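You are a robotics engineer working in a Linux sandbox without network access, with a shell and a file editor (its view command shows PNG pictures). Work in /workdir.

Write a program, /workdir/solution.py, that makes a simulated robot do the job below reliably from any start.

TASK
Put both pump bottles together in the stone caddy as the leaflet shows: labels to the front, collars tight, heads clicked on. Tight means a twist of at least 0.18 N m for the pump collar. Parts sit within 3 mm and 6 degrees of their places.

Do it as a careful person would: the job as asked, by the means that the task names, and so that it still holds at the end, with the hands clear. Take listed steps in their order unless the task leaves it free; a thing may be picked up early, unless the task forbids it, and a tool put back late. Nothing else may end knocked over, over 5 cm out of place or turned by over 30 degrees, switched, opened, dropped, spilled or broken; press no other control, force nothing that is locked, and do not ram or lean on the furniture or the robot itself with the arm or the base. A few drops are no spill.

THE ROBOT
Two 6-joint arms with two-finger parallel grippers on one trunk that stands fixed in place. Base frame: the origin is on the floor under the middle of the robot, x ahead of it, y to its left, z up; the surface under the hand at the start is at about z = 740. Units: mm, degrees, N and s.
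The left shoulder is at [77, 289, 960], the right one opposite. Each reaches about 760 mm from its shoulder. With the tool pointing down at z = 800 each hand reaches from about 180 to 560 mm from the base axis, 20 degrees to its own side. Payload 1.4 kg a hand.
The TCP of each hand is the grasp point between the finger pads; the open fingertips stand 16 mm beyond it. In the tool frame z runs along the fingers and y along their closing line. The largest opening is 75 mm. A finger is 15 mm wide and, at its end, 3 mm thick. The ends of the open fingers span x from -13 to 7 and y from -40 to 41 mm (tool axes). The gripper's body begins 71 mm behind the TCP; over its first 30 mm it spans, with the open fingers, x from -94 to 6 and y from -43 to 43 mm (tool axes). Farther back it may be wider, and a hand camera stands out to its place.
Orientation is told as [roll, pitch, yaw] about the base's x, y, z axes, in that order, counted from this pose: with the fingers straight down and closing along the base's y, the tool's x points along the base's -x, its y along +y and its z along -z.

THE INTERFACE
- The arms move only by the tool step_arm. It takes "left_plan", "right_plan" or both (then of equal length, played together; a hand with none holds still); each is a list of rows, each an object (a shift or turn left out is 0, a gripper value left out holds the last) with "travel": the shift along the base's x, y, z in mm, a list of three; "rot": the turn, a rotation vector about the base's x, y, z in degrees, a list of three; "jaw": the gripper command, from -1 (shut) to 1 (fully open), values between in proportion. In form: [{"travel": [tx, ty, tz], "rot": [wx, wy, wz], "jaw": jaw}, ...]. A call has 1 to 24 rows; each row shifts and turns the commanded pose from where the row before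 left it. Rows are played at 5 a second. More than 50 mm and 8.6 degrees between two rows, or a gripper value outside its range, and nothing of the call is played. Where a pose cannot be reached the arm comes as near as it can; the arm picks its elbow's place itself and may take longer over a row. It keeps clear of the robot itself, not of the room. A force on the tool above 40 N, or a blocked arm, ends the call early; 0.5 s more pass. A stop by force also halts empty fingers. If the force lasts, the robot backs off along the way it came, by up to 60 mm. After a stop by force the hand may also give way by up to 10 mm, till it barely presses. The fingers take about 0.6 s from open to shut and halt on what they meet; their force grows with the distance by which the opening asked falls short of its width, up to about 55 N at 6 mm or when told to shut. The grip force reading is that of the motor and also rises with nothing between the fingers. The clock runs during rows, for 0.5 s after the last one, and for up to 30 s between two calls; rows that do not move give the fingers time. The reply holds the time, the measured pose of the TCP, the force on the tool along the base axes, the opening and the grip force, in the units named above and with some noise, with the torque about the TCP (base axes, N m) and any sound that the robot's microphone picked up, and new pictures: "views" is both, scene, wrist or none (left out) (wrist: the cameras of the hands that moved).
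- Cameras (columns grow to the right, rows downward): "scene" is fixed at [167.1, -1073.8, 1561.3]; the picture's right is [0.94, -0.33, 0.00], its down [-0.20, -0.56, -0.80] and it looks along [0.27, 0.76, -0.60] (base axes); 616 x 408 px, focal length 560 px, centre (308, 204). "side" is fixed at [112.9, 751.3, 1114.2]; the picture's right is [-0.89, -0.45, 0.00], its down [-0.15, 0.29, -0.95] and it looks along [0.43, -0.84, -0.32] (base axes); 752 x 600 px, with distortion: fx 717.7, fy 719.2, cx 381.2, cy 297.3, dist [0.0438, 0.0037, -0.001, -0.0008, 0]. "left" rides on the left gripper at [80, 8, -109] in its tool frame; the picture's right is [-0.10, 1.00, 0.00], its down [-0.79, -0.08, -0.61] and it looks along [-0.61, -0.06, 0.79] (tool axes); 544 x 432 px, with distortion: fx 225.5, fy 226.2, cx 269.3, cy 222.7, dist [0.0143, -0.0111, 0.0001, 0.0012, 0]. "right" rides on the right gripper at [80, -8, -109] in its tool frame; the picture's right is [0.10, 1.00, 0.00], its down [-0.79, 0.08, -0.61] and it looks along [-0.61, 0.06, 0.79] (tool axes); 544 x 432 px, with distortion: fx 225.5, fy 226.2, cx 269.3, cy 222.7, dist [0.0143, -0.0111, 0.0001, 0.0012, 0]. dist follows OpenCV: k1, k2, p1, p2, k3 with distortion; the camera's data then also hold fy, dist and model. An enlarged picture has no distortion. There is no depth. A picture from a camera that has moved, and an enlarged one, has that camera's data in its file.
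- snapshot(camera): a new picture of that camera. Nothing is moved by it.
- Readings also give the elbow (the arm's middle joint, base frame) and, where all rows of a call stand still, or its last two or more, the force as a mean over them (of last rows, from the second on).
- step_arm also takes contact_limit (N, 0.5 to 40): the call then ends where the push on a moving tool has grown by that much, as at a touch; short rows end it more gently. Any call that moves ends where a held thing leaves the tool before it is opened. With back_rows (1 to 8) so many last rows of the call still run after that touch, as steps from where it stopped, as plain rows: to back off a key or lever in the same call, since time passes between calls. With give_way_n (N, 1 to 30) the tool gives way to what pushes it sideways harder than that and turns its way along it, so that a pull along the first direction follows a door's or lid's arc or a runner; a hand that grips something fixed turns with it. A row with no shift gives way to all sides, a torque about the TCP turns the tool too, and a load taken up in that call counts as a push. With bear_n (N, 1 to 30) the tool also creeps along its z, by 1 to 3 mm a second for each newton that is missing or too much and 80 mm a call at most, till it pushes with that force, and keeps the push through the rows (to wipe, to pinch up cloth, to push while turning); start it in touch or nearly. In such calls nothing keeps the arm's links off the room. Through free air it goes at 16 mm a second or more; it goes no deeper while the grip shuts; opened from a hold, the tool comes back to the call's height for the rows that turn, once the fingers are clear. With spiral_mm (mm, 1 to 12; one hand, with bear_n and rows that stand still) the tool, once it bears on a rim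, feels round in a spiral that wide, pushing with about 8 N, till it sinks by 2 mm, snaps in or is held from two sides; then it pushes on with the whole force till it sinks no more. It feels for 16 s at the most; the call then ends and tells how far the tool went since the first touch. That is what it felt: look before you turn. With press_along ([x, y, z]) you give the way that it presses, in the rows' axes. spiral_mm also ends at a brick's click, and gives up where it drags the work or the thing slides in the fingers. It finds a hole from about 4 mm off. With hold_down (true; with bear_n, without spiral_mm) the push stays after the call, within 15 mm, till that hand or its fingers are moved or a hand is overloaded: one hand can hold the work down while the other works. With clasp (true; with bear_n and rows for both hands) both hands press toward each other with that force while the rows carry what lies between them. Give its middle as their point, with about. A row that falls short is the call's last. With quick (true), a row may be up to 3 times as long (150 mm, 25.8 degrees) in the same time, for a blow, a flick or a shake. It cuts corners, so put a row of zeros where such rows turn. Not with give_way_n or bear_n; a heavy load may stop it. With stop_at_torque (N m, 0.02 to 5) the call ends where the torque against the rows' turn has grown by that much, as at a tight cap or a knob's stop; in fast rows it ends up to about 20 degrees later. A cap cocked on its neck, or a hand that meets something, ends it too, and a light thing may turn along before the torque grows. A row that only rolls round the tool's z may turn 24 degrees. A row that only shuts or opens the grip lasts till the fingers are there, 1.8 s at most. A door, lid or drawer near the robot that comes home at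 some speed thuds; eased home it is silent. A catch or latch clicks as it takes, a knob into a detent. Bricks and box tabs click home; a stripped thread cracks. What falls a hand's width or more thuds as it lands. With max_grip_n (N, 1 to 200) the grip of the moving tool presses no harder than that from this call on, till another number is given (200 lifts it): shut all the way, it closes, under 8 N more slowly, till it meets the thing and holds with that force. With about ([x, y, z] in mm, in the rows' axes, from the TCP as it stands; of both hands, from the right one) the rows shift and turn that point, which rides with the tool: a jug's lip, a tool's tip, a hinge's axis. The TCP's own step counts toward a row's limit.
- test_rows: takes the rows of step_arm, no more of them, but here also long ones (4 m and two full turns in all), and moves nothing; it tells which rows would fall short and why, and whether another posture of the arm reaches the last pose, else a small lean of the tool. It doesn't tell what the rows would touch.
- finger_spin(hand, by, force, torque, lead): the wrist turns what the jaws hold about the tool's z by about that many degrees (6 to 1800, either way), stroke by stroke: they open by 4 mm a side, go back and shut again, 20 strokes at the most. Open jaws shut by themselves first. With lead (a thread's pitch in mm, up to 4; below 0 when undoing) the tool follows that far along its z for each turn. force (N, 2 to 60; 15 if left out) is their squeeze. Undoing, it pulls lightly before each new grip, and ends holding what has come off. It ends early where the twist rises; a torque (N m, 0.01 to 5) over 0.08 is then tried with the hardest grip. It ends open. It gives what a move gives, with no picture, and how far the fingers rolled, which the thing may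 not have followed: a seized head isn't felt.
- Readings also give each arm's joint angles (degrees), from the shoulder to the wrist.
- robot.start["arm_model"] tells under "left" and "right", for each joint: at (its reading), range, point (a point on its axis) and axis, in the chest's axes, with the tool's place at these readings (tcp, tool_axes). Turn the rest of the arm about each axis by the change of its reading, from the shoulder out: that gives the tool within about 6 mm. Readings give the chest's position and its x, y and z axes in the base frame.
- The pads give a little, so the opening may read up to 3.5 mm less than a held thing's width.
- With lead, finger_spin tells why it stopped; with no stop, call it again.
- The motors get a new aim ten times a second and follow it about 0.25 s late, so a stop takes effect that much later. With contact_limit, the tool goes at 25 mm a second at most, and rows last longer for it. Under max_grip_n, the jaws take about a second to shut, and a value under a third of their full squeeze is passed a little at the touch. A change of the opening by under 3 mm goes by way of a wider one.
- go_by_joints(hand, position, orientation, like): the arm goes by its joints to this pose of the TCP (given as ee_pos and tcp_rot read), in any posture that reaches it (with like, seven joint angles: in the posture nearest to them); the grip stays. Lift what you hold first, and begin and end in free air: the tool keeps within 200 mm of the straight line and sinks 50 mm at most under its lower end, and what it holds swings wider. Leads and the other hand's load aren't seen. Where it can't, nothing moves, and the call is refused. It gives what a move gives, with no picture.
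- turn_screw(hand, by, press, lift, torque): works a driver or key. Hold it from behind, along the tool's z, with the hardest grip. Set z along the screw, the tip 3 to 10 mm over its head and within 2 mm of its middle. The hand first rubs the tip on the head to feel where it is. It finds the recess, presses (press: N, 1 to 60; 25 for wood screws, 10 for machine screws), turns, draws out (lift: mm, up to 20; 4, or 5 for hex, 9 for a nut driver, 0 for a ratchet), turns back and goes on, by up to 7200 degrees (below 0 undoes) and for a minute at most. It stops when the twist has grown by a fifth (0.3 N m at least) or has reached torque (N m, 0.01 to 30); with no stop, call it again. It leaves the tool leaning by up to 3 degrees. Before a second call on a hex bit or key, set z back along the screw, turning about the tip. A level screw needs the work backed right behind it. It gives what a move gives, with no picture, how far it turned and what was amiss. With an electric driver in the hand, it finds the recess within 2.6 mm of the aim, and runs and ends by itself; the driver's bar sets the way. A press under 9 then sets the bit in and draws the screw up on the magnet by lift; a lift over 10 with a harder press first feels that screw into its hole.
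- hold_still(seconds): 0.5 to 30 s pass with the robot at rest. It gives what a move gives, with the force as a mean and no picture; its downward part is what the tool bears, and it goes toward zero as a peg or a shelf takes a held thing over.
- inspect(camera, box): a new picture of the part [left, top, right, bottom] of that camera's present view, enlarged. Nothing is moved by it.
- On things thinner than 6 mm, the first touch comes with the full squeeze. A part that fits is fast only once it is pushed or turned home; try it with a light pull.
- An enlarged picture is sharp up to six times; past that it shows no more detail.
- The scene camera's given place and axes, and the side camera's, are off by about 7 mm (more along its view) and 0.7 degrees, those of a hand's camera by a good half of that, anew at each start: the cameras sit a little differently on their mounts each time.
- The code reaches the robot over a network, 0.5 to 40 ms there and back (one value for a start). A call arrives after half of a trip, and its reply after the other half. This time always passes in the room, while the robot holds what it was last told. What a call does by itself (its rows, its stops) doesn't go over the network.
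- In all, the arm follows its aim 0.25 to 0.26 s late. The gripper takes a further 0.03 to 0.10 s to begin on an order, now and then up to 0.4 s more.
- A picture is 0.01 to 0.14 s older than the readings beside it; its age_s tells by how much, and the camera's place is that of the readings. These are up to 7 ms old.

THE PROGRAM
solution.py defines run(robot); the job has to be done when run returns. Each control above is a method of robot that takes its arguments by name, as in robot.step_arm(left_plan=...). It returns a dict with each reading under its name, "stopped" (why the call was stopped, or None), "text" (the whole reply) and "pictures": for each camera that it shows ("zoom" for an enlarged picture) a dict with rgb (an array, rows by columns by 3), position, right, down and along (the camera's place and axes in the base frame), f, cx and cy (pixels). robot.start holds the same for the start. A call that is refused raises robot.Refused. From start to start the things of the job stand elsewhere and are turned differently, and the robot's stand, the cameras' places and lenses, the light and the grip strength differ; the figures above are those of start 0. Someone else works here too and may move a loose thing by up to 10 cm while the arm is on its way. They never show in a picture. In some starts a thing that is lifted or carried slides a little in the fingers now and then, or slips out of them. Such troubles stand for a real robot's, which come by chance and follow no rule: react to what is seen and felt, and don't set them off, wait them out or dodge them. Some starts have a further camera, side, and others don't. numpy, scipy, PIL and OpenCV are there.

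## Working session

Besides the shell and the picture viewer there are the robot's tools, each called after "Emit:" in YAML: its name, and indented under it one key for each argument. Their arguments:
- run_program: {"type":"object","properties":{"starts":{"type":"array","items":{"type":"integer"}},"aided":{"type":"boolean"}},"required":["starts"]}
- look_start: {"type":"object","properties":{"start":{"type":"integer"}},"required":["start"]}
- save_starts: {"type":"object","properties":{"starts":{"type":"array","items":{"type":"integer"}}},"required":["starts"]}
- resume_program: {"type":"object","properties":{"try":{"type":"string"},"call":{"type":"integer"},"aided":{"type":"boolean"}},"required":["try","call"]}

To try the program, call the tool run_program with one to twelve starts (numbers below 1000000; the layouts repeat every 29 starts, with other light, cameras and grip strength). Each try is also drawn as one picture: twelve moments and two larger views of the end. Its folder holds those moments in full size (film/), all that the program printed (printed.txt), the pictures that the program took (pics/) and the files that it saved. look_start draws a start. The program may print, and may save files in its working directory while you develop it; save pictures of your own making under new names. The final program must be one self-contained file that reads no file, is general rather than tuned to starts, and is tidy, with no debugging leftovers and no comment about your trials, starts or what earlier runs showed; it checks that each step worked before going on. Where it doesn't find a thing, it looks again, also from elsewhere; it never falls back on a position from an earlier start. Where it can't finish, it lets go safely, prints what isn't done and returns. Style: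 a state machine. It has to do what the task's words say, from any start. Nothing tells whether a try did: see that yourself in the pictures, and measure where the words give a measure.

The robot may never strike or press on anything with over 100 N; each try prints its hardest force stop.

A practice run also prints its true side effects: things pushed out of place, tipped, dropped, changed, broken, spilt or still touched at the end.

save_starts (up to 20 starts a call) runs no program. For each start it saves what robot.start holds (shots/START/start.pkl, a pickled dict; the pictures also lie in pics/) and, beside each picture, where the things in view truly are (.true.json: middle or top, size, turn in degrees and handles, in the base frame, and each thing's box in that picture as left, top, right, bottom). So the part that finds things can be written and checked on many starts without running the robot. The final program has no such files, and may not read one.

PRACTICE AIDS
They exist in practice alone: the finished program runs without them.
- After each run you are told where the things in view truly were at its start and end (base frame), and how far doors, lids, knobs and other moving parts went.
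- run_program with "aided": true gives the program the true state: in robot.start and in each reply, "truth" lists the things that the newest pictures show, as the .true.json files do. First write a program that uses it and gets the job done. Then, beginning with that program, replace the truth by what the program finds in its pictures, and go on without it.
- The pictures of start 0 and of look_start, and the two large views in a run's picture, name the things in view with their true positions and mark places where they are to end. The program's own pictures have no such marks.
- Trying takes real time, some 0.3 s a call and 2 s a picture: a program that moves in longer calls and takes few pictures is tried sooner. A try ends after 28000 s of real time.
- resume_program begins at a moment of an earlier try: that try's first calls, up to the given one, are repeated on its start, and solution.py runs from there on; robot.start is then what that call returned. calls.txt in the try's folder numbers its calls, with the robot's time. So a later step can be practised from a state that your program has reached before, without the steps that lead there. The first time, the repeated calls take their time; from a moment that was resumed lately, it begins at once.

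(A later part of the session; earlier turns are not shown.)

```bash
cd /workdir && cp -r src old/v10b && cat tmp/x_fault.py dev/fault.py | head -80; cat dev/B; cat dev/ld.py; ls runs/045_start1021 runs/045_start1021/st | head -50; head -60 runs/045_start1021/log.txt | cut -c1-200
```

```text
_conf=Job.confirm
_KINDS=[f[0] for f in _FAULTS]
def _c2(self):
    r=_conf(self)
    n=sum(p.kind in _KINDS for s in self.stacks.values() for p in s)
    return None if not _FAULTS and n>=sum(KIT[k] for k in set(_KINDS)) else r
_c2.__name__='confirm';Job.confirm=_c2
import json as _json
_START=_os.getcwd().split('start')[-1]
_FAULTS=_json.load(open('/workdir/dev/faults.json')).get(_START,[])
_carry=Job.carry;_play=Rig.play
class _F: armed=None
def _fcarry(self):
    _F.armed=next((f for f in _FAULTS if f[0]==self.move.thing.kind),None) if self.move.goal is not None else None
    try: return _carry(self)
    finally: _F.armed=None
_fcarry.__name__='carry';Job.carry=_fcarry
def _fplay(self,arm,rows,**o):
    f=_F.armed
    if not (f and arm.held): return _play(self,arm,rows,**o)
    _FAULTS.remove(f);_F.armed=None
    n=max(1,int(len(rows)*f[1]));rows=[dict(r) for r in rows[:n]]
    if len(rows)>1: _play(self,arm,rows[:-1])
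    rows[-1]['jaw']=self.jaw(arm.gap+12)
    _play(self,arm,rows[-1:]+[{},{},{}]);_play(self,arm,[{'jaw':-1.0}]);arm.aim=arm.joints
    log('FAULT',f,'at',arm.held.middle)
    return 'the held thing left the tool (injected)'
Rig.play=_fplay
_choose=Job.choose
def _fchoose(self):
    for f in list(_FAULTS):
        if f[0].startswith('turn'):
            self.scene.best(f[0][4:]).turn_frame(f[1]);_FAULTS.remove(f);log('FAULT',f)
    return _choose(self)
_fchoose.__name__='choose';Job.choose=_fchoose
#!/bin/bash
cd /workdir; python dev/build.py dev/wrap.py dev/state.py dev/trace.py "$@"
from dev.lib import *
import dev.lib as _l, pickle as _pickle
_l._pickle=_pickle
class Spy: pass
_l.Spy=Spy
exec(open('/workdir/dev/state.py').read(),_l.__dict__)
def load(p): return _l.load_state('/workdir/runs/'+p)
import glob as _glob
@functools.lru_cache
def _picmap(run):
    ns=[int(l.split()[0]) for l in open(f'/workdir/runs/{run}/calls.txt') if 'inspect' in l or 'snapshot' in l]
    fs=sorted((f for f in _glob.glob(f'/workdir/runs/{run}/pics/*.png') if '/000_' not in f),key=lambda f:int(f.split('/')[-1].split('_')[0]))
    return {n:f[:-4] for n,f in zip(ns,fs)}
def picfile(run,n): return _picmap(run).get(n)
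def picof(job,run,n,cam=None):
    import json
    f=picfile(run,n);d=json.load(open(f+'.json'));d['rgb']=cv2.imread(f+'.png')[...,::-1]
    if cam is None:
        cams=job.scene.fixed_cameras;cam=min(cams,key=lambda c:norm(c.pose[:3,3]-d['position']))
        if norm(cam.pose[:3,3]-d['position'])>80:
            import re
            nm=[m.group(1) for l in open(f'/workdir/runs/{run}/log.txt') for m in [re.match(r'\[(?:%d|%d|%d) .* fit \d+ (left|right) '%(n,n+1,n+2),l)] if m][0]
            cam=[a.camera for a in job.scene.arms if a.name==nm][0]
    for a in job.scene.arms:
        if cam is a.camera: a.follow(camera_pose(d)@inv(a.mount))
    return Picture(cam,d)
def drawfit(fit):
    im=fit.picture.rgb[...,::-1].copy();t=fit.trace
    for p,o,f in zip(t.pixels,t.outer,fit.found): cv2.circle(im,tuple(int(v) for v in np.round(p)),1,(0,255,0) if f and o else (255,255,0) if f else (0,0,255) if o else (255,0,255),-1)
    return im
runs/045_start1021:
calls.txt
film
film.png
log.txt
ov
pics
printed.txt
solution.py
st

runs/045_start1021/st:
114_choose.pkl
125_grasp.pkl
139_choose.pkl
144_choose.pkl
147_recover.pkl
163_choose.pkl
174_grasp.pkl
186_choose.pkl
194_grasp.pkl
200_recover.pkl
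218_choose.pkl
224_grasp.pkl
236_choose.pkl
243_grasp.pkl
248_insert.pkl
268_choose.pkl
276_grasp.pkl
290_choose.pkl
293_choose.pkl
298_choose.pkl
302_choose.pkl
307_choose.pkl
311_choose.pkl
315_choose.pkl
322_choose.pkl
324_choose.pkl
328_choose.pkl
330_choose.pkl
335_choose.pkl
338_choose.pkl
342_choose.pkl
346_choose.pkl
350_choose.pkl
353_choose.pkl
357_choose.pkl
361_choose.pkl
366_choose.pkl
370_choose.pkl
[0 t0 c0] == begin
[0 t0 c1]   fit 1 left fingers m0.88 s1.00 x3 step [ 5.3  2.   3.3 -0.1  0.2  0.1] scale 1.6
[1 t2 c1]     left 4 rows [-68.8 -58.3  35.7]  -> [ 235.   331.  1002.1] F [1.9 1.8 1.8] T [-0.04, -0.02, -0.06] gap 75.2 0.0  left joints allow a turn about the tool's z of: [130.0, -130.0]
[1 t2 c1]   fit 2 right fingers m0.94 s1.00 x1 step [-3.7  1.9 -1.3 -0.1 -0.1  0. ] scale 1.6
[2 t3 c1]     right 3 rows [-31.4 -38.5  34.9]  -> [ 235.6 -331.1 1002.5] F [-0.1 -0.4 -0.1] T [-0.01, 0.01, -0.04] gap 74.8 0.1  right joints allow a turn about the tool's z of: [130.0, -130.0]
[5 t3 c5]   blob scene grey [ 476. -146.] 2646 [('caddy', 18611, 0)]
[5 t3 c5]   fit 3 scene caddy m0.91 s1.00 x1 step [  1.8  -8.  -13.1   0.5   0.2   0. ] scale 2.2
[5 t3 c5]        caddy at [ 480.2 -152.   755.5] tilt 0.0 yaw 9.8 TRUE d=[ -9.8 -18.   -0.5] tilt 0 yaw -170.0
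[6 t3 c6]   blob scene warm [ 624. -355.] 1483 [('stand', 13493, 0), ('amber', 5760, 0)]
[6 t3 c6]   fit 4 scene stand m1.00 s1.00 x1 step [-6.3 -3.1 -8.1  0.1  0.1  0.1] scale 2.0
[6 t3 c6]        stand at [ 614.2 -336.8  778. ] tilt 0.0 yaw 89.9 TRUE d=[ -7.8 -21.8  -0. ] tilt 0 yaw -90.0
[7 t3 c6]   blob scene warm [505.  21.] 705 [('amber', 4633, 0)]
[7 t3 c6]   fit 5 scene amber m0.98 s1.00 x3 step [ 1.  -3.9 -7.1 -0.9  0.4  0.1] scale 2.4
[7 t3 c6]        amber at [496.4  41.5 794. ] tilt 0.2 yaw 12.3 TRUE d=[ -5.6 -12.5  -0. ] tilt 0 yaw 103.0
[8 t3 c6]   blob scene grey [410. 271.] 861 [('collar', 1415, 0), ('head', 1364, 0)]
[9 t3 c7]   blob scene grey [ 800. -326.] 215 [('barrel', 1599, 83)]
[9 t3 c7]   fit 6 scene barrel m0.90 s1.00 x0 step [-0.3 -1.1  0.3 -0.   0.   0. ] scale 1.9
[9 t3 c7]        barrel at [ 785.4 -316.2  751.8] tilt 84.0 yaw 51.6 TRUE d=[ -5.6 -17.2  -0.2] tilt 84 yaw 52.0
[10 t3 c7]   blob scene grey [ 420. -554.] 197 [('barrel', 1650, 83)]
[10 t3 c7]   fit 7 scene barrel m0.90 s1.00 x0 step [ 0.   0.1 -0.6 -0.   0.1  0. ] scale 1.9
[10 t3 c7]        barrel at [ 409.2 -535.3  751.8] tilt 84.0 yaw 28.2 TRUE d=[ -7.8 -18.3   0.8] tilt 84 yaw 29.0
[11 t3 c7]   blob scene green [723. 134.] 300 []
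[12 t3 c7]   blob scene grey [426.  48.] 247 [('collar', 1635, 0), ('head', 1078, 0)]
[12 t3 c8]   fit 8 scene collar m0.91 s1.00 x0 step [ 0.   1.2  2.8 -0.1  0.1  0.6] scale 2.4
[12 t3 c8]        collar at [425.6  49.4 754.7] tilt 0.0 yaw 30.8 TRUE d=[ -5.4 -12.6  -0.3] tilt 0 yaw 14.0
[13 t3 c8]   blob scene grey [518. 147.] 256 [('collar', 1555, 0), ('head', 1095, 0)]
[13 t3 c8]   fit 9 scene collar m0.95 s1.00 x0 step [0.4 1.  2.7 0.1 0.1 0.2] scale 2.5
[13 t3 c8]        collar at [517.6 147.  754.7] tilt 0.0 yaw 70.2 TRUE d=[ -4.4 -13.   -0.3] tilt 0 yaw -95.0
[14 t3 c8]   blob scene grey [591. 235.] 232 [('head', 1296, 0), ('collar', 754, 0)]
[14 t3 c8]   fit 10 scene head m0.86 s1.00 x0 step [ 0.8  0.6 -2.6 -0.1 -0.   0.1] scale 2.5
[14 t3 c8]        head at [585.6 235.9 752.5] tilt 0.0 yaw -65.8 TRUE d=[ -4.4 -12.1   0.5] tilt 0 yaw -66.0
[15 t3 c8]   blob scene blue [ 408. -468.] 117 [('piston', 686, 0)]
[15 t3 c8]   fit 11 scene piston m0.98 s1.00 x1 step [-5.3 -2.1 -6.1  0.   0.4 -0.2] scale 2.0
[15 t3 c8]        piston at [ 406.5 -459.7  764. ] tilt 0.1 yaw 79.4 TRUE d=[ -7.5 -16.7  -0. ] tilt 0 yaw -76.0
[16 t3 c8]   blob scene blue [ 654. -121.] 123 [('piston', 637, 0)]
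[16 t3 c9]   fit 12 scene piston m0.98 s1.00 x2 step [ 2.5 -3.4 -5.9 -0.5  0.1 -0.4] scale 2.2
[16 t3 c9]        piston at [ 651.3 -115.2  764. ] tilt 0.1 yaw -0.6 TRUE d=[ -3.7 -13.2  -0. ] tilt 0 yaw 11.0
[17 t3 c9]   blob scene grey [ 513. -466.] 45 [('spring', 451, 0)]
[17 t3 c9]   fit 13 scene spring m0.72 s1.00 x2 step [ 3.4  3.9  6.3 -0.3  0.4 -2.1] scale 1.9
[18 t3 c9]   blob scene grey [399.  -4.] 64 [('spring', 385, 0)]
[18 t3 c10]   fit 14 scene spring m0.66 s1.00 x1 step [-0.2  0.2  0.4 -0.4 -0.1 -1.3] scale 2.3
[19 t3 c10]   blob side grey [ 478. -126.] 7449 [('caddy', 11458, 0), ('collar', 1386, 0), ('head', 1038, 0)]
[19 t3 c10]   fit 15 side caddy m0.97 s1.00 x2 step [ -9.5 -10.6  -4.9   0.4  -0.2   0.3] scale 3.0
[19 t3 c10]        caddy at [ 485.1 -141.6  755.5] tilt 0.0 yaw -170.3 TRUE d=[-4.9 -7.6 -0.5] tilt 0 yaw -170.0
[20 t3 c10]   fit 16 side stand m1.00 s1.00 x2 step [ 7.9 -6.  -3.6  0.1  0.2 -0.2] scale 4.2
[20 t3 c10]        stand at [ 617.3 -322.9  778. ] tilt 0.1 yaw 89.7 TRUE d=[-4.7 -7.9 -0. ] tilt 0 yaw -90.0
[21 t3 c10]   fit 17 side amber m0.89 s1.00 x0 step [ 0.   0.8 -0.7 -0.1  0.1  0.2] scale 4.0
[21 t3 c10]        amber at [499.1  49.5 793.9] tilt 0.1 yaw 12.4 TRUE d=[-2.9 -4.5 -0.1] tilt 0 yaw 103.0
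[22 t3 c10]   fit 18 side barrel m0.97 s0.69 x0 step [ 0.3 -0.4 -0.2 -0.2  0.1  0.1] scale 4.5
[22 t3 c10]        barrel at [ 788.8 -306.9  751.8] tilt 83.9 yaw 51.9 TRUE d=[-2.2 -7.9 -0.2] tilt 84 yaw 52.0
[23 t3 c10]   fit 19 side barrel m0.90 s1.00 x0 step [-0.8  0.4 -0.4 -0.2  0.1 -0.1] scale 6.0
[23 t3 c10]        barrel at [ 412.4 -525.1  751.8] tilt 83.9 yaw 28.4 TRUE d=[-4.6 -8.1  0.8] tilt 84 yaw 29.0
[24 t3 c10]   fit 20 side collar m0.92 s0.85 x2 step [-5.2 -3.8  1.3  0.  -0.1 -0.7] scale 4.1
[24 t3 c10]        collar at [427.4  58.1 754.5] tilt 0.0 yaw 30.2 TRUE d=[-3.6 -3.9 -0.5] tilt 0 yaw 14.0
[25 t3 c11]   fit 21 side collar m0.98 s0.45 x1 step [-3.   0.8  0.6  0.1 -0.2  1.1] scale 3.7
[25 t3 c11]        collar at [519.2 156.3 754.6] tilt 0.1 yaw 71.3 TRUE d=[-2.8 -3.7 -0.4] tilt 0 yaw -95.0
[26 t3 c11]   fit 22 side piston m0.85 s1.00 x2 step [ 3.9 -2.2 -1.6 -0.  -0.1 -1.9] scale 6.5
[26 t3 c11]        piston at [ 409.3 -449.6  764.1] tilt 0.1 yaw 77.5 TRUE d=[-4.7 -6.6  0.1] tilt 0 yaw -76.0
[27 t3 c11]   fit 23 side piston m0.96 s0.92 x0 step [ 1.1  1.1 -0.4  0.1 -0.   3. ] scale 4.2
[27 t3 c11]        piston at [ 653.1 -106.9  764. ] tilt 0.1 yaw 2.4 TRUE d=[-1.9 -4.9 -0. ] tilt 0 yaw 11.0
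```

```bash
cd /workdir && ls dev tmp | head -150; cat dev/debug.py 2>/dev/null | head -150
```

```text
dev:
B
L
R
aid.py
build.py
errs.py
fake.py
fault.py
faults.json
layouts.py
ld.py
lg.py
lib.py
lint.py
mon.sh
mont.py
ov.sh
ovs.py
params.json
params.py
shapefit.py
springs.py
state.py
sub.py
t.py
t1.py
top.py
trace.py
truecam.py
truecam2.py
wrap.py
yaw.py

tmp:
004_start0.png
004_start10.png
004_start5.png
004_start9.png
005_start0.png
a.png
b.png
c.png
e.py
faces.pkl
fit_barrel.png
fit_bottle.png
fit_caddy.png
fit_collar.png
fit_head.png
fit_piston.png
fit_spring.png
fit_stand.png
hd.py
let1.pkl
let2.pkl
mem.txt
ms.py
n.txt
o
o1
o1.txt
o2
press.py
r1.py
reach.py
s.py
seat.py
slide.py
snaps.py
sp.pkl
t.py
t1
t10.py
t11.py
t12.py
t13.py
t14.py
t15.py
t16.py
t17.py
t2.py
t3.py
t4.py
t5.py
t6.py
t7.py
t8.py
t9.py
tight.py
x_fault.py
x_res.py
x_stand.py
```

```bash
cd /workdir && cat dev/wrap.py dev/trace.py dev/state.py | cut -c1-220; grep -n "green" runs/045_start1021/log.txt | head -40 | cut -c1-200
```

```text
import os as _os, time as _time, pickle as _pickle
np.set_printoptions(precision=1,suppress=True,linewidth=220)
class DEV:
    f=None;n=0;calls=0;truth={};t=0;pics=True;raw=False
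def log(*a):
    if DEV.f is None: DEV.f=open('log.txt','w');_os.makedirs('ov',exist_ok=True)
    print(f'[{DEV.calls} t{DEV.t:.0f} c{_time.process_time():.0f}]',*[round(float(x),2) if isinstance(x,(float,np.floating)) else x for x in a],file=DEV.f,flush=True)
KIND={'stone caddy':'caddy','hand wash bottle':'amber','dish soap bottle':'green','pump barrel':'barrel','pump spring':'spring','pump piston':'piston','pump collar':'collar','pump head':'head','pump stand':'stand'}
class Spy:
    def __init__(s,robot): s._r=robot;s.start=robot.start;s.Refused=robot.Refused;DEV.truth=robot.start.get('truth') or []
    def __getattr__(s,name):
        def call(**kw):
            r=getattr(s._r,name)(**kw);DEV.calls+=1;DEV.t=r.get('time',DEV.t);DEV.last=r
            if r.get('pictures'): DEV.truth=r.get('truth') or []
            if name=='step_arm':
                h='left' if 'left_plan' in kw else 'right';rows=kw[h+'_plan']
                extra=[l for l in r['text'].splitlines() if not l.startswith(('left_','right_','time','chest'))]
                log('   ',h,len(rows),'rows',np.sum([x.get('travel',[0,0,0]) for x in rows],0),{k:v for k,v in kw.items() if 'plan' not in k} or '','->',np.array(r[h+'_ee_pos']),'F',np.array(r[h+'_contact_force']),'T',r[
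            return r
        return call
def true_of(thing):
    c=[t for t in DEV.truth if KIND.get(t['name'])==thing.kind]
    return min(c,key=lambda t:norm(t['centre']-thing.middle)) if c else None
def centre_of(thing):
    p=apply(thing.pose,thing.shape.points);return thing.middle
def tell(thing):
    t=true_of(thing);T=thing.pose
    return f"{thing.kind} at {thing.middle} tilt {angle(T[:3,2],UP):.1f} yaw {heading(T[:3,0]):.1f}"+(f" TRUE d={thing.middle-t['centre']} tilt {t.get('tilt')} yaw {t['yaw']}" if t else '')
def overlay(picture,fit,label,coil=False):
    im=(fit.picture.smooth.clip(0,255).astype(np.uint8) if coil else picture.rgb)[...,::-1].copy()
    t=fit.trace;found=getattr(fit,'found',None)
    if found is None or len(found)!=len(t.pixels): found=np.zeros(len(t.pixels),bool)
    for x,o,f in zip(t.pixels,t.outer,found): cv2.circle(im,tuple(int(v) for v in np.round(x)),1,((0,255,0) if o else (255,255,0)) if f else ((0,0,255) if o else (255,0,255)),-1)
    cv2.putText(im,label,(3,18),0,.6,(0,255,255),2);return im
_fit=Eyes.fit
def _devfit(self,picture,frame,shape,hidden):
    fit=_fit(self,picture,frame,shape,hidden);DEV.n+=1;kind=getattr(frame,'kind','fingers')
    label=f'{DEV.n} {picture.camera.name} {kind} m{fit.match:.2f} s{fit.share:.2f} x{fit.surprise:.0f}'
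    if DEV.pics: log('  fit',label,'step',fit.step,f'scale {fit.scale:.1f}');cv2.imwrite(f'ov/{DEV.n:03d}.jpg',overlay(picture,fit,label),[1,88])
    ab=fit.absorb
    def absorb():
        ab()
        if kind!='fingers': log('      ',tell(frame))
    fit.absorb=absorb
    return fit
Eyes.fit=_devfit
def _traced(name):
    f=getattr(Job,name)
    def g(self,*a):
        if name!='take_stock': log('==',name)
        if name in('choose','insert','tighten','recover','press','grasp'): _os.makedirs('st',exist_ok=True);dump_state(self,f'st/{DEV.calls}_{name}.pkl')
        try: r=f(self,*a)
        except Exception as e: log('SETBACK',name,str(e)[:200]);raise
        if r and r.__name__ in('approach',) or name=='carry' and r.__name__=='carry':
            m=self.move
            if m.goal is not None: log('MOVE',m.thing.kind,self.side,m.arm.name,'hold',HOLDS[m.thing.kind].index(m.hold),'cost',m.cost,'final',m.final,'lean',angle(m.grip[:3,2],-UP)*np.sign(-m.grip[2,0]),'from',m.thing.m
        if name in('confirm','tighten'): t=self.stacks[self.side][-1];log('SEAT',t.kind,unscrew(t.local),'tilt',angle(t.local[:3,2],UP),t in self.fast)
        if name in('survey','search','recover') and not self.views: log('KNOWN',dict(self.scene.missing()),*[f'{t.kind[:3]}{t.middle[:2].astype(int)}t{t.trust}'+('?' if len(t.fronts)>1 else '') for t in self.scene.known(
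        return r
    g.__name__=name;setattr(Job,name,g)
for _n in 'begin take_stock peer survey search choose approach grasp carry set_down insert press confirm tighten recover review finish'.split(): _traced(_n)
_guesses=Finder.guesses
def _g(self,picture,wide,tone,blob,*a):
    r=_guesses(self,picture,wide,tone,blob,*a);log('  blob',wide.camera.name,tone,wide.on_level(np.argwhere(blob).mean(0)[::-1],750)[:2].round(),blob.sum(),[(x.kind,int(x.value),int(angle(x.placed[:3,2],UP))) for x in r]
Finder.guesses=_g
_sight=Eyes.sight
def _s(self,picture,thing):
    r=_sight(self,picture,thing)
    if r and thing.kind in BOTTLES and thing.parent in self.scene.pockets.values():
        v=[Finder.is_lettered(self,picture,thing,t) for t in (0,90,180,270)]
        if v!=[None]*4: log('  LETTERS',thing.kind,picture.camera.name,str(v),'WRONG' if v[0] is False or any(v[1:]) else '')
    return r
Eyes.sight=_s
def run(robot):
    import traceback
    job=Job(Spy(robot))
    try: job.run()
    except Exception: log(traceback.format_exc());print(traceback.format_exc()[-300:])
def _names():
    g=globals();d={k:v for k,v in g.items() if isinstance(v,type) and v.__module__==Belief.__module__}
    d.update({'shape:'+k:v for k,v in SHAPES.items()});return d
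def dump_state(obj,path):
    ids={id(v):k for k,v in _names().items()}
    class P(_pickle.Pickler):
        def persistent_id(s,o):
            if isinstance(o,Spy): return 'robot'
            if isinstance(o,dict) and 'pictures' in o: return 'reply'
            return ids.get(id(o))
    P(open(path,'wb')).dump(obj)
def load_state(path,robot=None):
    d=_names();d['robot']=robot;d['reply']=robot and robot.start
    class U(_pickle.Unpickler):
        def persistent_load(s,k): return d[k]
    return U(open(path,'rb')).load()
def resume(path,robot):
    job=load_state('/workdir/runs/'+path,Spy(robot))
    if 'left_ee_pos' in robot.start:
        for a in job.scene.arms: a.follow(a.reading(robot.start));a.aim=a.joints;a.gap=robot.start[a.name+'_finger_gap']
    return job
def truths(*words):
    return ' '.join(f"{t['name'].split()[-1]} {[int(v) for v in t['centre']]} z{[int(v) for v in t.get('foot_top_z',[])]} y{t['yaw']:.0f} t{t.get('tilt')};" for t in DEV.last.get('truth',[]) if any(w in t['name'] for w i
22:[11 t3 c7]   blob scene green [723. 134.] 300 []
68:[31 t3 c11]   blob side green [850. 354.] 311 []
96:[47 t17 c13]   blob left green [709. 133.] 38 []
112:[57 t23 c17]   blob left green [713. 149.] 140 []
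120:[63 t30 c20]   blob right green [707. 137.] 40 []
127:[68 t35 c23]   blob right green [714. 140.] 66 []
128:[68 t35 c25] KNOWN {'green': 1} lea[918   4]t3 cad[ 485 -139]t3 sta[ 618 -321]t3 amb[498  49]t3 bar[ 788 -306]t3 bar[ 412 -524]t3 col[427  57]t3 col[518 155]t3 hea[586 244]t3 pis[ 408 -450]t3 pis[
132:[72 t42 c26]   blob right green [749. 226.] 521 []
136:[73 t42 c26] KNOWN {'green': 1} lea[918   4]t3 cad[ 486 -139]t3 sta[ 618 -321]t3 amb[499  49]t3 bar[ 788 -305]t3 bar[ 413 -524]t3 col[427  57]t3 col[519 155]t3 hea[586 244]t3 pis[ 409 -449]t3 pis[
143:[77 t49 c26] KNOWN {'green': 1} lea[918   4]t3 cad[ 486 -139]t3 sta[ 618 -321]t3 amb[498  49]t3 bar[ 788 -306]t3 bar[ 412 -524]t3 col[427  57]t3 col[519 155]t3 hea[586 244]t3 pis[ 409 -450]t3 pis[
147:[80 t53 c27] KNOWN {'green': 1} lea[918   4]t3 cad[ 486 -139]t3 sta[ 618 -321]t3 amb[498  49]t3 bar[ 788 -306]t3 bar[ 412 -524]t3 col[427  57]t3 col[519 155]t3 hea[586 244]t3 pis[ 409 -450]t3 pis[
149:[80 t53 c27] KNOWN {'green': 1} lea[918   4]t3 cad[ 486 -139]t3 sta[ 618 -321]t3 amb[498  49]t3 bar[ 788 -306]t3 bar[ 412 -524]t3 col[427  57]t3 col[519 155]t3 hea[586 244]t3 pis[ 409 -450]t3 pis[
159:[85 t61 c27]   fit 51 right green m0.37 s0.77 x5 step [ 0.5 -0.7  3.1 -2.   0.1  1.5] scale 3.7
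160:[85 t61 c27]   fit 52 scene green m0.05 s0.51 x0 step [ 0.2 -0.4  0.5 -0.5  0.1  0.5] scale 2.3
161:[85 t61 c27]   fit 53 side green m0.08 s0.67 x0 step [ 0.6 -0.1  0.5 -0.4 -0.6  0. ] scale 3.8
162:[85 t61 c27]   fit 54 right green m0.37 s0.77 x5 step [ 0.5 -0.7  3.1 -2.   0.1  1.5] scale 3.7
163:[85 t61 c27]   fit 55 scene green m0.05 s0.51 x0 step [ 0.2 -0.4  0.5 -0.5  0.1  0.5] scale 2.3
164:[85 t61 c27]   fit 56 side green m0.08 s0.67 x0 step [ 0.6 -0.1  0.5 -0.4 -0.6  0. ] scale 3.8
165:[85 t61 c27]   fit 57 right green m0.43 s0.77 x2 step [ 0.7 -0.1  2.3 -0.8  0.1  0.5] scale 3.7
166:[85 t61 c27]   fit 58 scene green m0.06 s0.52 x0 step [ 0.1 -0.3  0.2 -0.4  0.1  0.5] scale 2.3
167:[85 t61 c28]   fit 59 side green m0.06 s0.70 x0 step [ 0.1 -0.1  0.3 -0.1 -0.1 -0.1] scale 3.8
168:[85 t61 c28]   fit 60 right green m0.44 s0.78 x1 step [ 0.7  0.1  0.8 -0.1  0.   0.4] scale 3.8
169:[85 t61 c28]   fit 61 scene green m0.05 s0.54 x0 step [ 0.1  0.6 -0.5  0.6  0.   0.7] scale 2.3
170:[85 t61 c28]   fit 62 side green m0.03 s0.72 x0 step [ 0.   0.2 -0.1  0.3  0.5  0. ] scale 3.8
171:[85 t61 c28]   fit 63 right green m0.50 s0.78 x1 step [ 0.2 -0.   0.1  0.6  0.4  0.5] scale 3.9
172:[85 t61 c28]   fit 64 scene green m0.06 s0.55 x0 step [ 0.3  0.4 -0.3  0.3 -0.2  0.4] scale 2.3
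173:[85 t61 c28]   fit 65 side green m0.08 s0.74 x1 step [ 0.4  0.9  0.7  0.6  0.6 -0. ] scale 3.8
174:[85 t61 c28]   fit 66 right green m0.50 s0.79 x3 step [ 0.  -0.2 -1.6  1.1  0.5  0.5] scale 3.9
175:[85 t61 c28]   fit 67 scene green m0.06 s0.57 x0 step [ 0.2  0.1 -0.1 -0.  -0.2  0.6] scale 2.3
176:[85 t61 c28]   fit 68 side green m0.06 s0.76 x1 step [ 0.2 -1.  -0.6 -0.8 -0.8  0.1] scale 3.8
177:[85 t61 c28]   fit 69 right green m0.51 s0.82 x7 step [-0.2 -0.6 -2.5  1.5  0.6  0.6] scale 4.0
178:[85 t61 c28]   fit 70 scene green m0.06 s0.59 x0 step [ 0.2  0.1 -0.2 -0.  -0.1  0.5] scale 2.3
179:[85 t61 c28]   fit 71 side green m0.07 s0.78 x1 step [0.8 0.2 0.3 0.2 0.2 0.2] scale 3.8
180:[85 t61 c28]   fit 72 right green m0.34 s0.68 x10 step [ 0.4 -0.8 -2.9  2.  -0.6 -0.9] scale 4.1
181:[85 t61 c28]   fit 73 scene green m0.06 s0.61 x0 step [-0.2  0.3 -0.4  0.1  0.1  0.1] scale 2.3
182:[85 t61 c28]   fit 74 side green m0.26 s1.00 x2 step [ 3.   2.2 -0.2 -0.2  0.   0.6] scale 3.8
183:[85 t61 c28]   fit 75 right green m0.37 s0.77 x5 step [ 0.5 -0.7  3.1 -2.   0.1  1.5] scale 3.7
184:[85 t61 c29]   fit 76 scene green m0.05 s0.51 x0 step [ 0.2 -0.4  0.5 -0.5  0.1  0.5] scale 2.3
185:[85 t61 c29]   fit 77 side green m0.08 s0.67 x0 step [ 0.6 -0.1  0.5 -0.4 -0.6  0. ] scale 3.8
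186:[85 t61 c29]   fit 78 right green m0.37 s0.77 x5 step [ 0.5 -0.7  3.1 -2.   0.1  1.5] scale 3.7
```

```bash
cd /workdir && cat src/20_vision.py
```

```text
# ---------------------------------------------------------------------------- pictures

PIXEL_CENTRE = 0.5
BLACK_LEVEL = 12.0
CONTOUR_POINTS = 260


def camera_pose(data):
    return pose(Rotation.from_matrix(np.c_[data["right"], data["down"], data["along"]]).as_matrix(), data["position"])


def morph(image, operation, size):
    kernel = cv2.getStructuringElement(cv2.MORPH_ELLIPSE, (max(int(size) | 1, 3),) * 2)
    if image.dtype == bool:
        return cv2.morphologyEx(image.astype(np.uint8), operation, kernel) > 0
    return cv2.morphologyEx(image, operation, kernel)


class Picture:
    """An undistorted picture, with the camera that took it."""

    def __init__(self, camera, data):
        self.camera, self.rgb = camera, np.ascontiguousarray(data["rgb"], np.uint8)
        self.f, self.centre = data["f"], np.array([data["cx"], data["cy"]]) - PIXEL_CENTRE
        self.size = np.array(self.rgb.shape[1::-1])
        if data.get("dist") is not None:
            given = np.array([[self.f, 0, self.centre[0]], [0, data["fy"], self.centre[1]], [0, 0, 1]])
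            ideal = given.copy()
            ideal[1, 1] = self.f
            maps = cv2.initUndistortRectifyMap(given, np.asarray(data["dist"], float), None, ideal,
                                               self.rgb.shape[1::-1], cv2.CV_32FC1)
            self.rgb = cv2.remap(self.rgb, *maps, cv2.INTER_CUBIC, borderMode=cv2.BORDER_REPLICATE)
        self.smooth = cv2.GaussianBlur(self.rgb.astype(np.float32), (0, 0), 0.7)

    def pixels(self, local):
        return self.f * local[..., :2] / np.maximum(local[..., 2:], 1) + self.centre

    def project(self, points):
        return self.pixels(apply(inv(self.camera.pose), points))

    def on_level(self, pixels, z):
        """Where the rays through these pixels meet the level plane at height z."""
        eye = self.camera.pose
        flat = (np.asarray(pixels, float) - self.centre) / self.f
        rays = unit(np.concatenate([flat, np.ones_like(flat[..., :1])], -1)) @ eye[:3, :3].T
        return eye[:3, 3] + rays * (z - eye[2, 3]) / np.minimum(rays[..., 2:], -0.02)

    def holds(self, pixels, border=3):
        return ((pixels > border) & (pixels < self.size - 1 - border)).all(-1)

    def sample(self, pixels):
        pixels = pixels.astype(np.float32)
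        return cv2.remap(self.smooth, pixels[..., 0], pixels[..., 1], cv2.INTER_LINEAR,
                         borderMode=cv2.BORDER_REPLICATE)

    def showing(self, image):
        other = copy.copy(self)
        other.smooth = image
        return other

    def reduced(self, factor):
        other = self.showing(cv2.resize(self.smooth, None, fx=factor, fy=factor, interpolation=cv2.INTER_AREA))
        other.f, other.centre = self.f * factor, (self.centre + PIXEL_CENTRE) * factor - PIXEL_CENTRE
        other.size = np.array(other.smooth.shape[1::-1])
        return other

    def adopt(self, other, mask):
        """A mask of another picture from the same place, as it lies in this one."""
        scale = self.f / other.f
        return cv2.warpAffine(mask.astype(np.uint8), np.c_[scale * np.eye(2), self.centre - scale * other.centre],
                              self.smooth.shape[1::-1]) > 0

    def scale_at(self, point):
        """Pixels per mm."""
        return self.f / max(apply(inv(self.camera.pose), point)[2], 40)

    def silhouette(self, shape, placed, grow=0.0):
        mask = np.zeros(self.smooth.shape[:2], np.uint8)
        seen = inv(self.camera.pose) @ placed
        for solid in shape.solids:
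            local = apply(seen, solid.points)
            if local[:, 2].min() > 5:
                corners = cv2.convexHull((16 * self.pixels(local)).astype(np.int32))
                cv2.fillConvexPoly(mask, corners, 1, shift=4)
                if grow:
                    cv2.polylines(mask, [corners], True, 1, math.ceil(2 * grow * self.f / local[:, 2].mean()), shift=4)
        return mask > 0

    def tones(self, bare):
        """Masks of the colours that stand out from the bare table, and the lightness against it."""
        logs = np.log(self.smooth + BLACK_LEVEL)
        logs -= np.median(logs[bare], axis=0)
        red, blue, light = logs[..., 0] - logs[..., 1], logs[..., 2] - logs[..., 1], logs.mean(2)
        tones = {"warm": (red > 0.11) & (red - blue > 0.2), "green": (red + blue < -0.25) & (red < -0.1),
                 "blue": blue - red > 0.42}
        tones["grey"] = ((blue - red > 0.055) | (light < -0.9)) & ~np.any(list(tones.values()), axis=0)
        return tones, light

    def coils(self, scale):
        """The same view, near one where wires lie side by side and else near zero; scale is in pixels per mm."""
        shrink = min(1.0, 3.5 / scale)
        grey = cv2.resize(self.smooth.mean(2), None, fx=shrink, fy=shrink, interpolation=cv2.INTER_AREA)
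        bright, dark = (morph(grey, way, 2 + 2 * scale * shrink) for way in (cv2.MORPH_CLOSE, cv2.MORPH_OPEN))
        wires = np.clip((bright - dark) / (bright + 3 * BLACK_LEVEL) / 0.15 - 0.4, 0, 1)
        return self.showing(cv2.resize(morph(wires, cv2.MORPH_CLOSE, 5.5 * scale * shrink), self.rgb.shape[1::-1]))


class Trace:
    """The contour of a shape, placed in a camera's frame, as it should appear in a picture."""

    def __init__(self, picture, shape, placed, phase, hidden, count):
        turn = spin(Z, phase)
        points, tangents, outer = shape.contour(inv(placed @ turn)[:3, 3], count)
        points, tangents = apply(turn, points), apply(turn, tangents)
        local = apply(placed, points)
        pixels = picture.pixels(local)
        seen = picture.holds(pixels) & (local[:, 2] > 20)
        seen[seen] = ~hidden(local[seen], outer[seen, None])
        self.share = seen[outer].sum() / max(outer.sum(), 1)
        self.picture, self.shape = picture, shape
        self.pixels, self.outer, self.radii = pixels[seen], outer[seen], norm(points[seen, :2], axis=1)
        planes = np.cross(tangents[seen] @ placed[:3, :3].T, local[seen])
        planes /= np.maximum(norm(planes[:, :2], axis=1, keepdims=True), 1e-9)
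        self.normals = planes[:, :2]
        pull = planes * picture.f / local[seen, 2:] @ placed[:3, :3]
        self.slopes = np.c_[pull, np.cross(points[seen], pull) * DEG]

    def contrast(self, inside, outside):
        """How much the change of colour across the contour looks like this shape's edge."""
        change = 2 * (inside - outside) / (inside + outside + 2 * BLACK_LEVEL)
        size = np.sqrt((change * change) @ np.full(3, 1 / 3, np.float32))
        tinted = np.clip(change @ self.shape.tint, self.shape.either * size, 2 * size)
        return np.where(self.outer[:, None], tinted, size)

    def measure(self, reach):
        """The offset along each normal to the most likely edge, and that edge's contrast."""
        steps = np.arange(-math.ceil(reach) - 2, math.ceil(reach) + 3)
        line = self.pixels[:, None] + steps[:, None] * self.normals[:, None]
        along = self.normals[:, None, ::-1] * [1.3, -1.3]
        colours = sum(self.picture.sample(line + side * along) for side in (-1.5, -0.5, 0.5, 1.5)) / 4
        slope = norm(colours[:, :-2] - colours[:, 2:], axis=2)
        before, here, after = slope[:, :-2], slope[:, 1:-1], slope[:, 2:]
        peak = 0.5 * (before - after) / np.minimum(before - 2 * here + after, -1e-6)
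        offsets = steps[2:-2] + np.clip(peak, -0.5, 0.5)
        strength = self.contrast(colours[:, :-4], colours[:, 4:]) * ((here >= before) & (here >= after))
        best = np.argmax(strength / (strength + 0.3) * np.exp(-0.7 * (offsets / reach) ** 2), axis=1)
        index = np.arange(len(best))
        return offsets[index, best], strength[index, best]

    def sweep(self, blurred, shifts, stride):
        """How well the contour matches the blurred picture at each of these shifts."""
        def colours(way):
            return blurred.sample((self.pixels + stride * way)[:, None] + shifts)

        across, along = (self.contrast(colours(-way), colours(way))
                         for way in (0.8 * self.normals, self.normals[:, ::-1] * [1.6, -1.6]))
        return np.average(across / (across + along + 0.2), 0, np.where(self.outer, 1, 0.3))


class Fit:
    """A shape fitted to a picture, from a placement in the camera's frame and its covariance.

    step is the change to that placement and information what the picture tells about it. share is
    the part of the outline that is in view, and match the part of that on which an edge was found.
    """

    def __init__(self, picture, shape, placed, spread, hidden):
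        self.picture, self.shape, self.placed, self.spread, self.hidden = picture, shape, placed, spread, hidden
        self.scale = picture.f / max(apply(placed, shape.middle)[2], 40)
        self.noise = math.hypot(0.4, shape.rough * self.scale)
        self.step, self.information, self.match, self.share, self.surprise = np.zeros(6), None, 0.0, 0.0, 0.0
        self.count, self.phase = CONTOUR_POINTS, 0.0
        self.retrace()
        self.count = int(CONTOUR_POINTS * np.clip(0.7 * CONTOUR_POINTS / (len(self.trace.outer) + 1), 1, 4))

    def best(self):
        """The best fit that is reached from the most promising starts; a middling one serves as a start itself."""
        best = self
        for start in self.starts()[:self.shape.tries] if self.retrace() else ():
            best = max(best, copy.copy(self).refine(*start), key=Fit.merit)
            if best.match > 0.88:
                return best
        if best.match < 0.4:
            return best
        again = copy.copy(best).refine(best.phase, best.step, 2 * self.shape.detail * self.scale)
        return max(best, again, key=Fit.merit)

    def spun(self):
        """The fits that are reached from this one after all turns about the shape's axis."""
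        loose = copy.copy(self)
        loose.spread = self.spread + variances((0, 0, 0, 0, 0, 5))
        return [copy.copy(loose).refine(phase, self.step, 3 * self.scale) for phase in range(0, 360, 10)]

    def spout(self):
        """The points of a head's spout that were found less those that were not, as a part of its outline."""
        jutting = self.trace.outer & (self.trace.radii > 19)
        return self.match and (2 * self.found[jutting].sum() - jutting.sum()) / self.trace.outer.sum()

    def merit(self):
        return self.match - 0.005 * self.surprise

    def refine(self, phase, step, first):
        self.phase, self.step = phase, step
        last = max(2.0, 2.5 * self.noise)
        first = max(first, 1.5 * last)
        for reach in [first, first, *np.geomspace(first, last, 2 + int(2.2 * math.log(first / last)))]:
            if not self.retrace():
                self.match = 0.0
                break
            self.improve(reach)
        return self

    def retrace(self):
        placed = self.placed @ screw(self.step)
        self.trace = Trace(self.picture, self.shape, placed, self.phase, self.hidden, self.count)
        self.share = self.trace.share
        return self.trace.outer.sum() >= 15

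    def starts(self):
        """Slides the contour to its best match, at each phase and at steps along its most doubtful warp.

        Returns for each the phase, the step and how far the points may still be off, the best first.
        """
        middles = self.picture.pixels(np.array([apply(self.placed @ screw(step), self.shape.middle)
                                                for step in 0.1 * np.eye(7, 6)]))
        drift = 10 * (middles[:6] - middles[6]).T
        across = drift @ self.spread @ drift.T
        gain = self.spread @ drift.T @ inv(across)
        warps = (np.eye(6) - gain @ drift) @ np.linalg.cholesky(self.spread)
        effects = self.trace.slopes @ warps / math.sqrt(len(self.trace.outer))
        _, strays, ways = np.linalg.svd(effects, full_matrices=False)
        reach, detail = 3.5 * math.sqrt(np.linalg.eigvalsh(across)[1]), self.shape.detail * self.scale
        stride = max(1.5, min(max(norm(strays), 3 * self.noise), detail), reach / 28)
        steps = np.arange(-math.ceil(reach / stride), math.ceil(reach / stride) + 1) * stride
        shifts = np.stack(np.meshgrid(steps, steps), -1).reshape(-1, 2)
        odds = (shifts @ inv(across) * shifts).sum(1)
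        blurred = self.picture.showing(cv2.GaussianBlur(self.picture.smooth, (0, 0), 0.35 * stride))
        extent = min(int(4 * strays[0] / stride), 3)
        options = []
        for phase, warp in itertools.product(self.shape.phases, np.arange(-extent, extent + 1) * 3 / (extent + 0.7)):
            self.phase, self.step = phase, warp * warps @ ways[0]
            near = odds + warp ** 2 < 13
            if self.retrace():
                values = self.trace.sweep(blurred, shifts[near], stride) * (1 - 0.006 * (odds[near] + warp ** 2))
                options.append((values.max(), phase, self.step + gain @ shifts[near][values.argmax()]))
        off = min(max(2 * stride, 2.5 * norm(strays[1:]), 0.6 * detail), 3 * detail, 40)
        return [(phase, step, off) for _, phase, step in sorted(options, key=lambda option: -option[0])]

    def improve(self, reach):
        """A robust Gauss-Newton step; the seventh unknown is how much the outline seems swollen."""
        trace = self.trace
        offsets, strength = trace.measure(reach)
        slopes = np.c_[trace.slopes, trace.outer]
        prior = np.zeros((7, 7))
        prior[:6, :6], prior[6, 6] = inv(self.spread), (0.5 * self.noise) ** -2
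        trust = strength / (strength + 0.08) * np.where(trace.outer, 1, 0.4)
        trust *= self.shape.worth / math.sqrt(CONTOUR_POINTS * self.count) / max(self.noise, 0.25 * reach) ** 2
        change = np.zeros(7)
        for width in (0.9, 0.6, 0.5):
            weights = trust / (1 + ((offsets - slopes @ change) / (width * reach)) ** 2) ** 2
            normal = slopes.T @ (slopes * weights[:, None])
            change = np.linalg.solve(normal + prior, slopes.T @ (weights * offsets) - prior[:, :6] @ self.step)
        self.step = self.step + change[:6]
        self.information = normal[:6, :6] - np.outer(normal[6, :6], normal[6, :6]) / (normal[6, 6] + prior[6, 6])
        self.found = (abs(offsets - slopes @ change) < 2 * self.noise) & (strength > 0.05)
        self.match = self.found[trace.outer].mean()
        self.surprise = self.step @ prior[:6, :6] @ self.step
```

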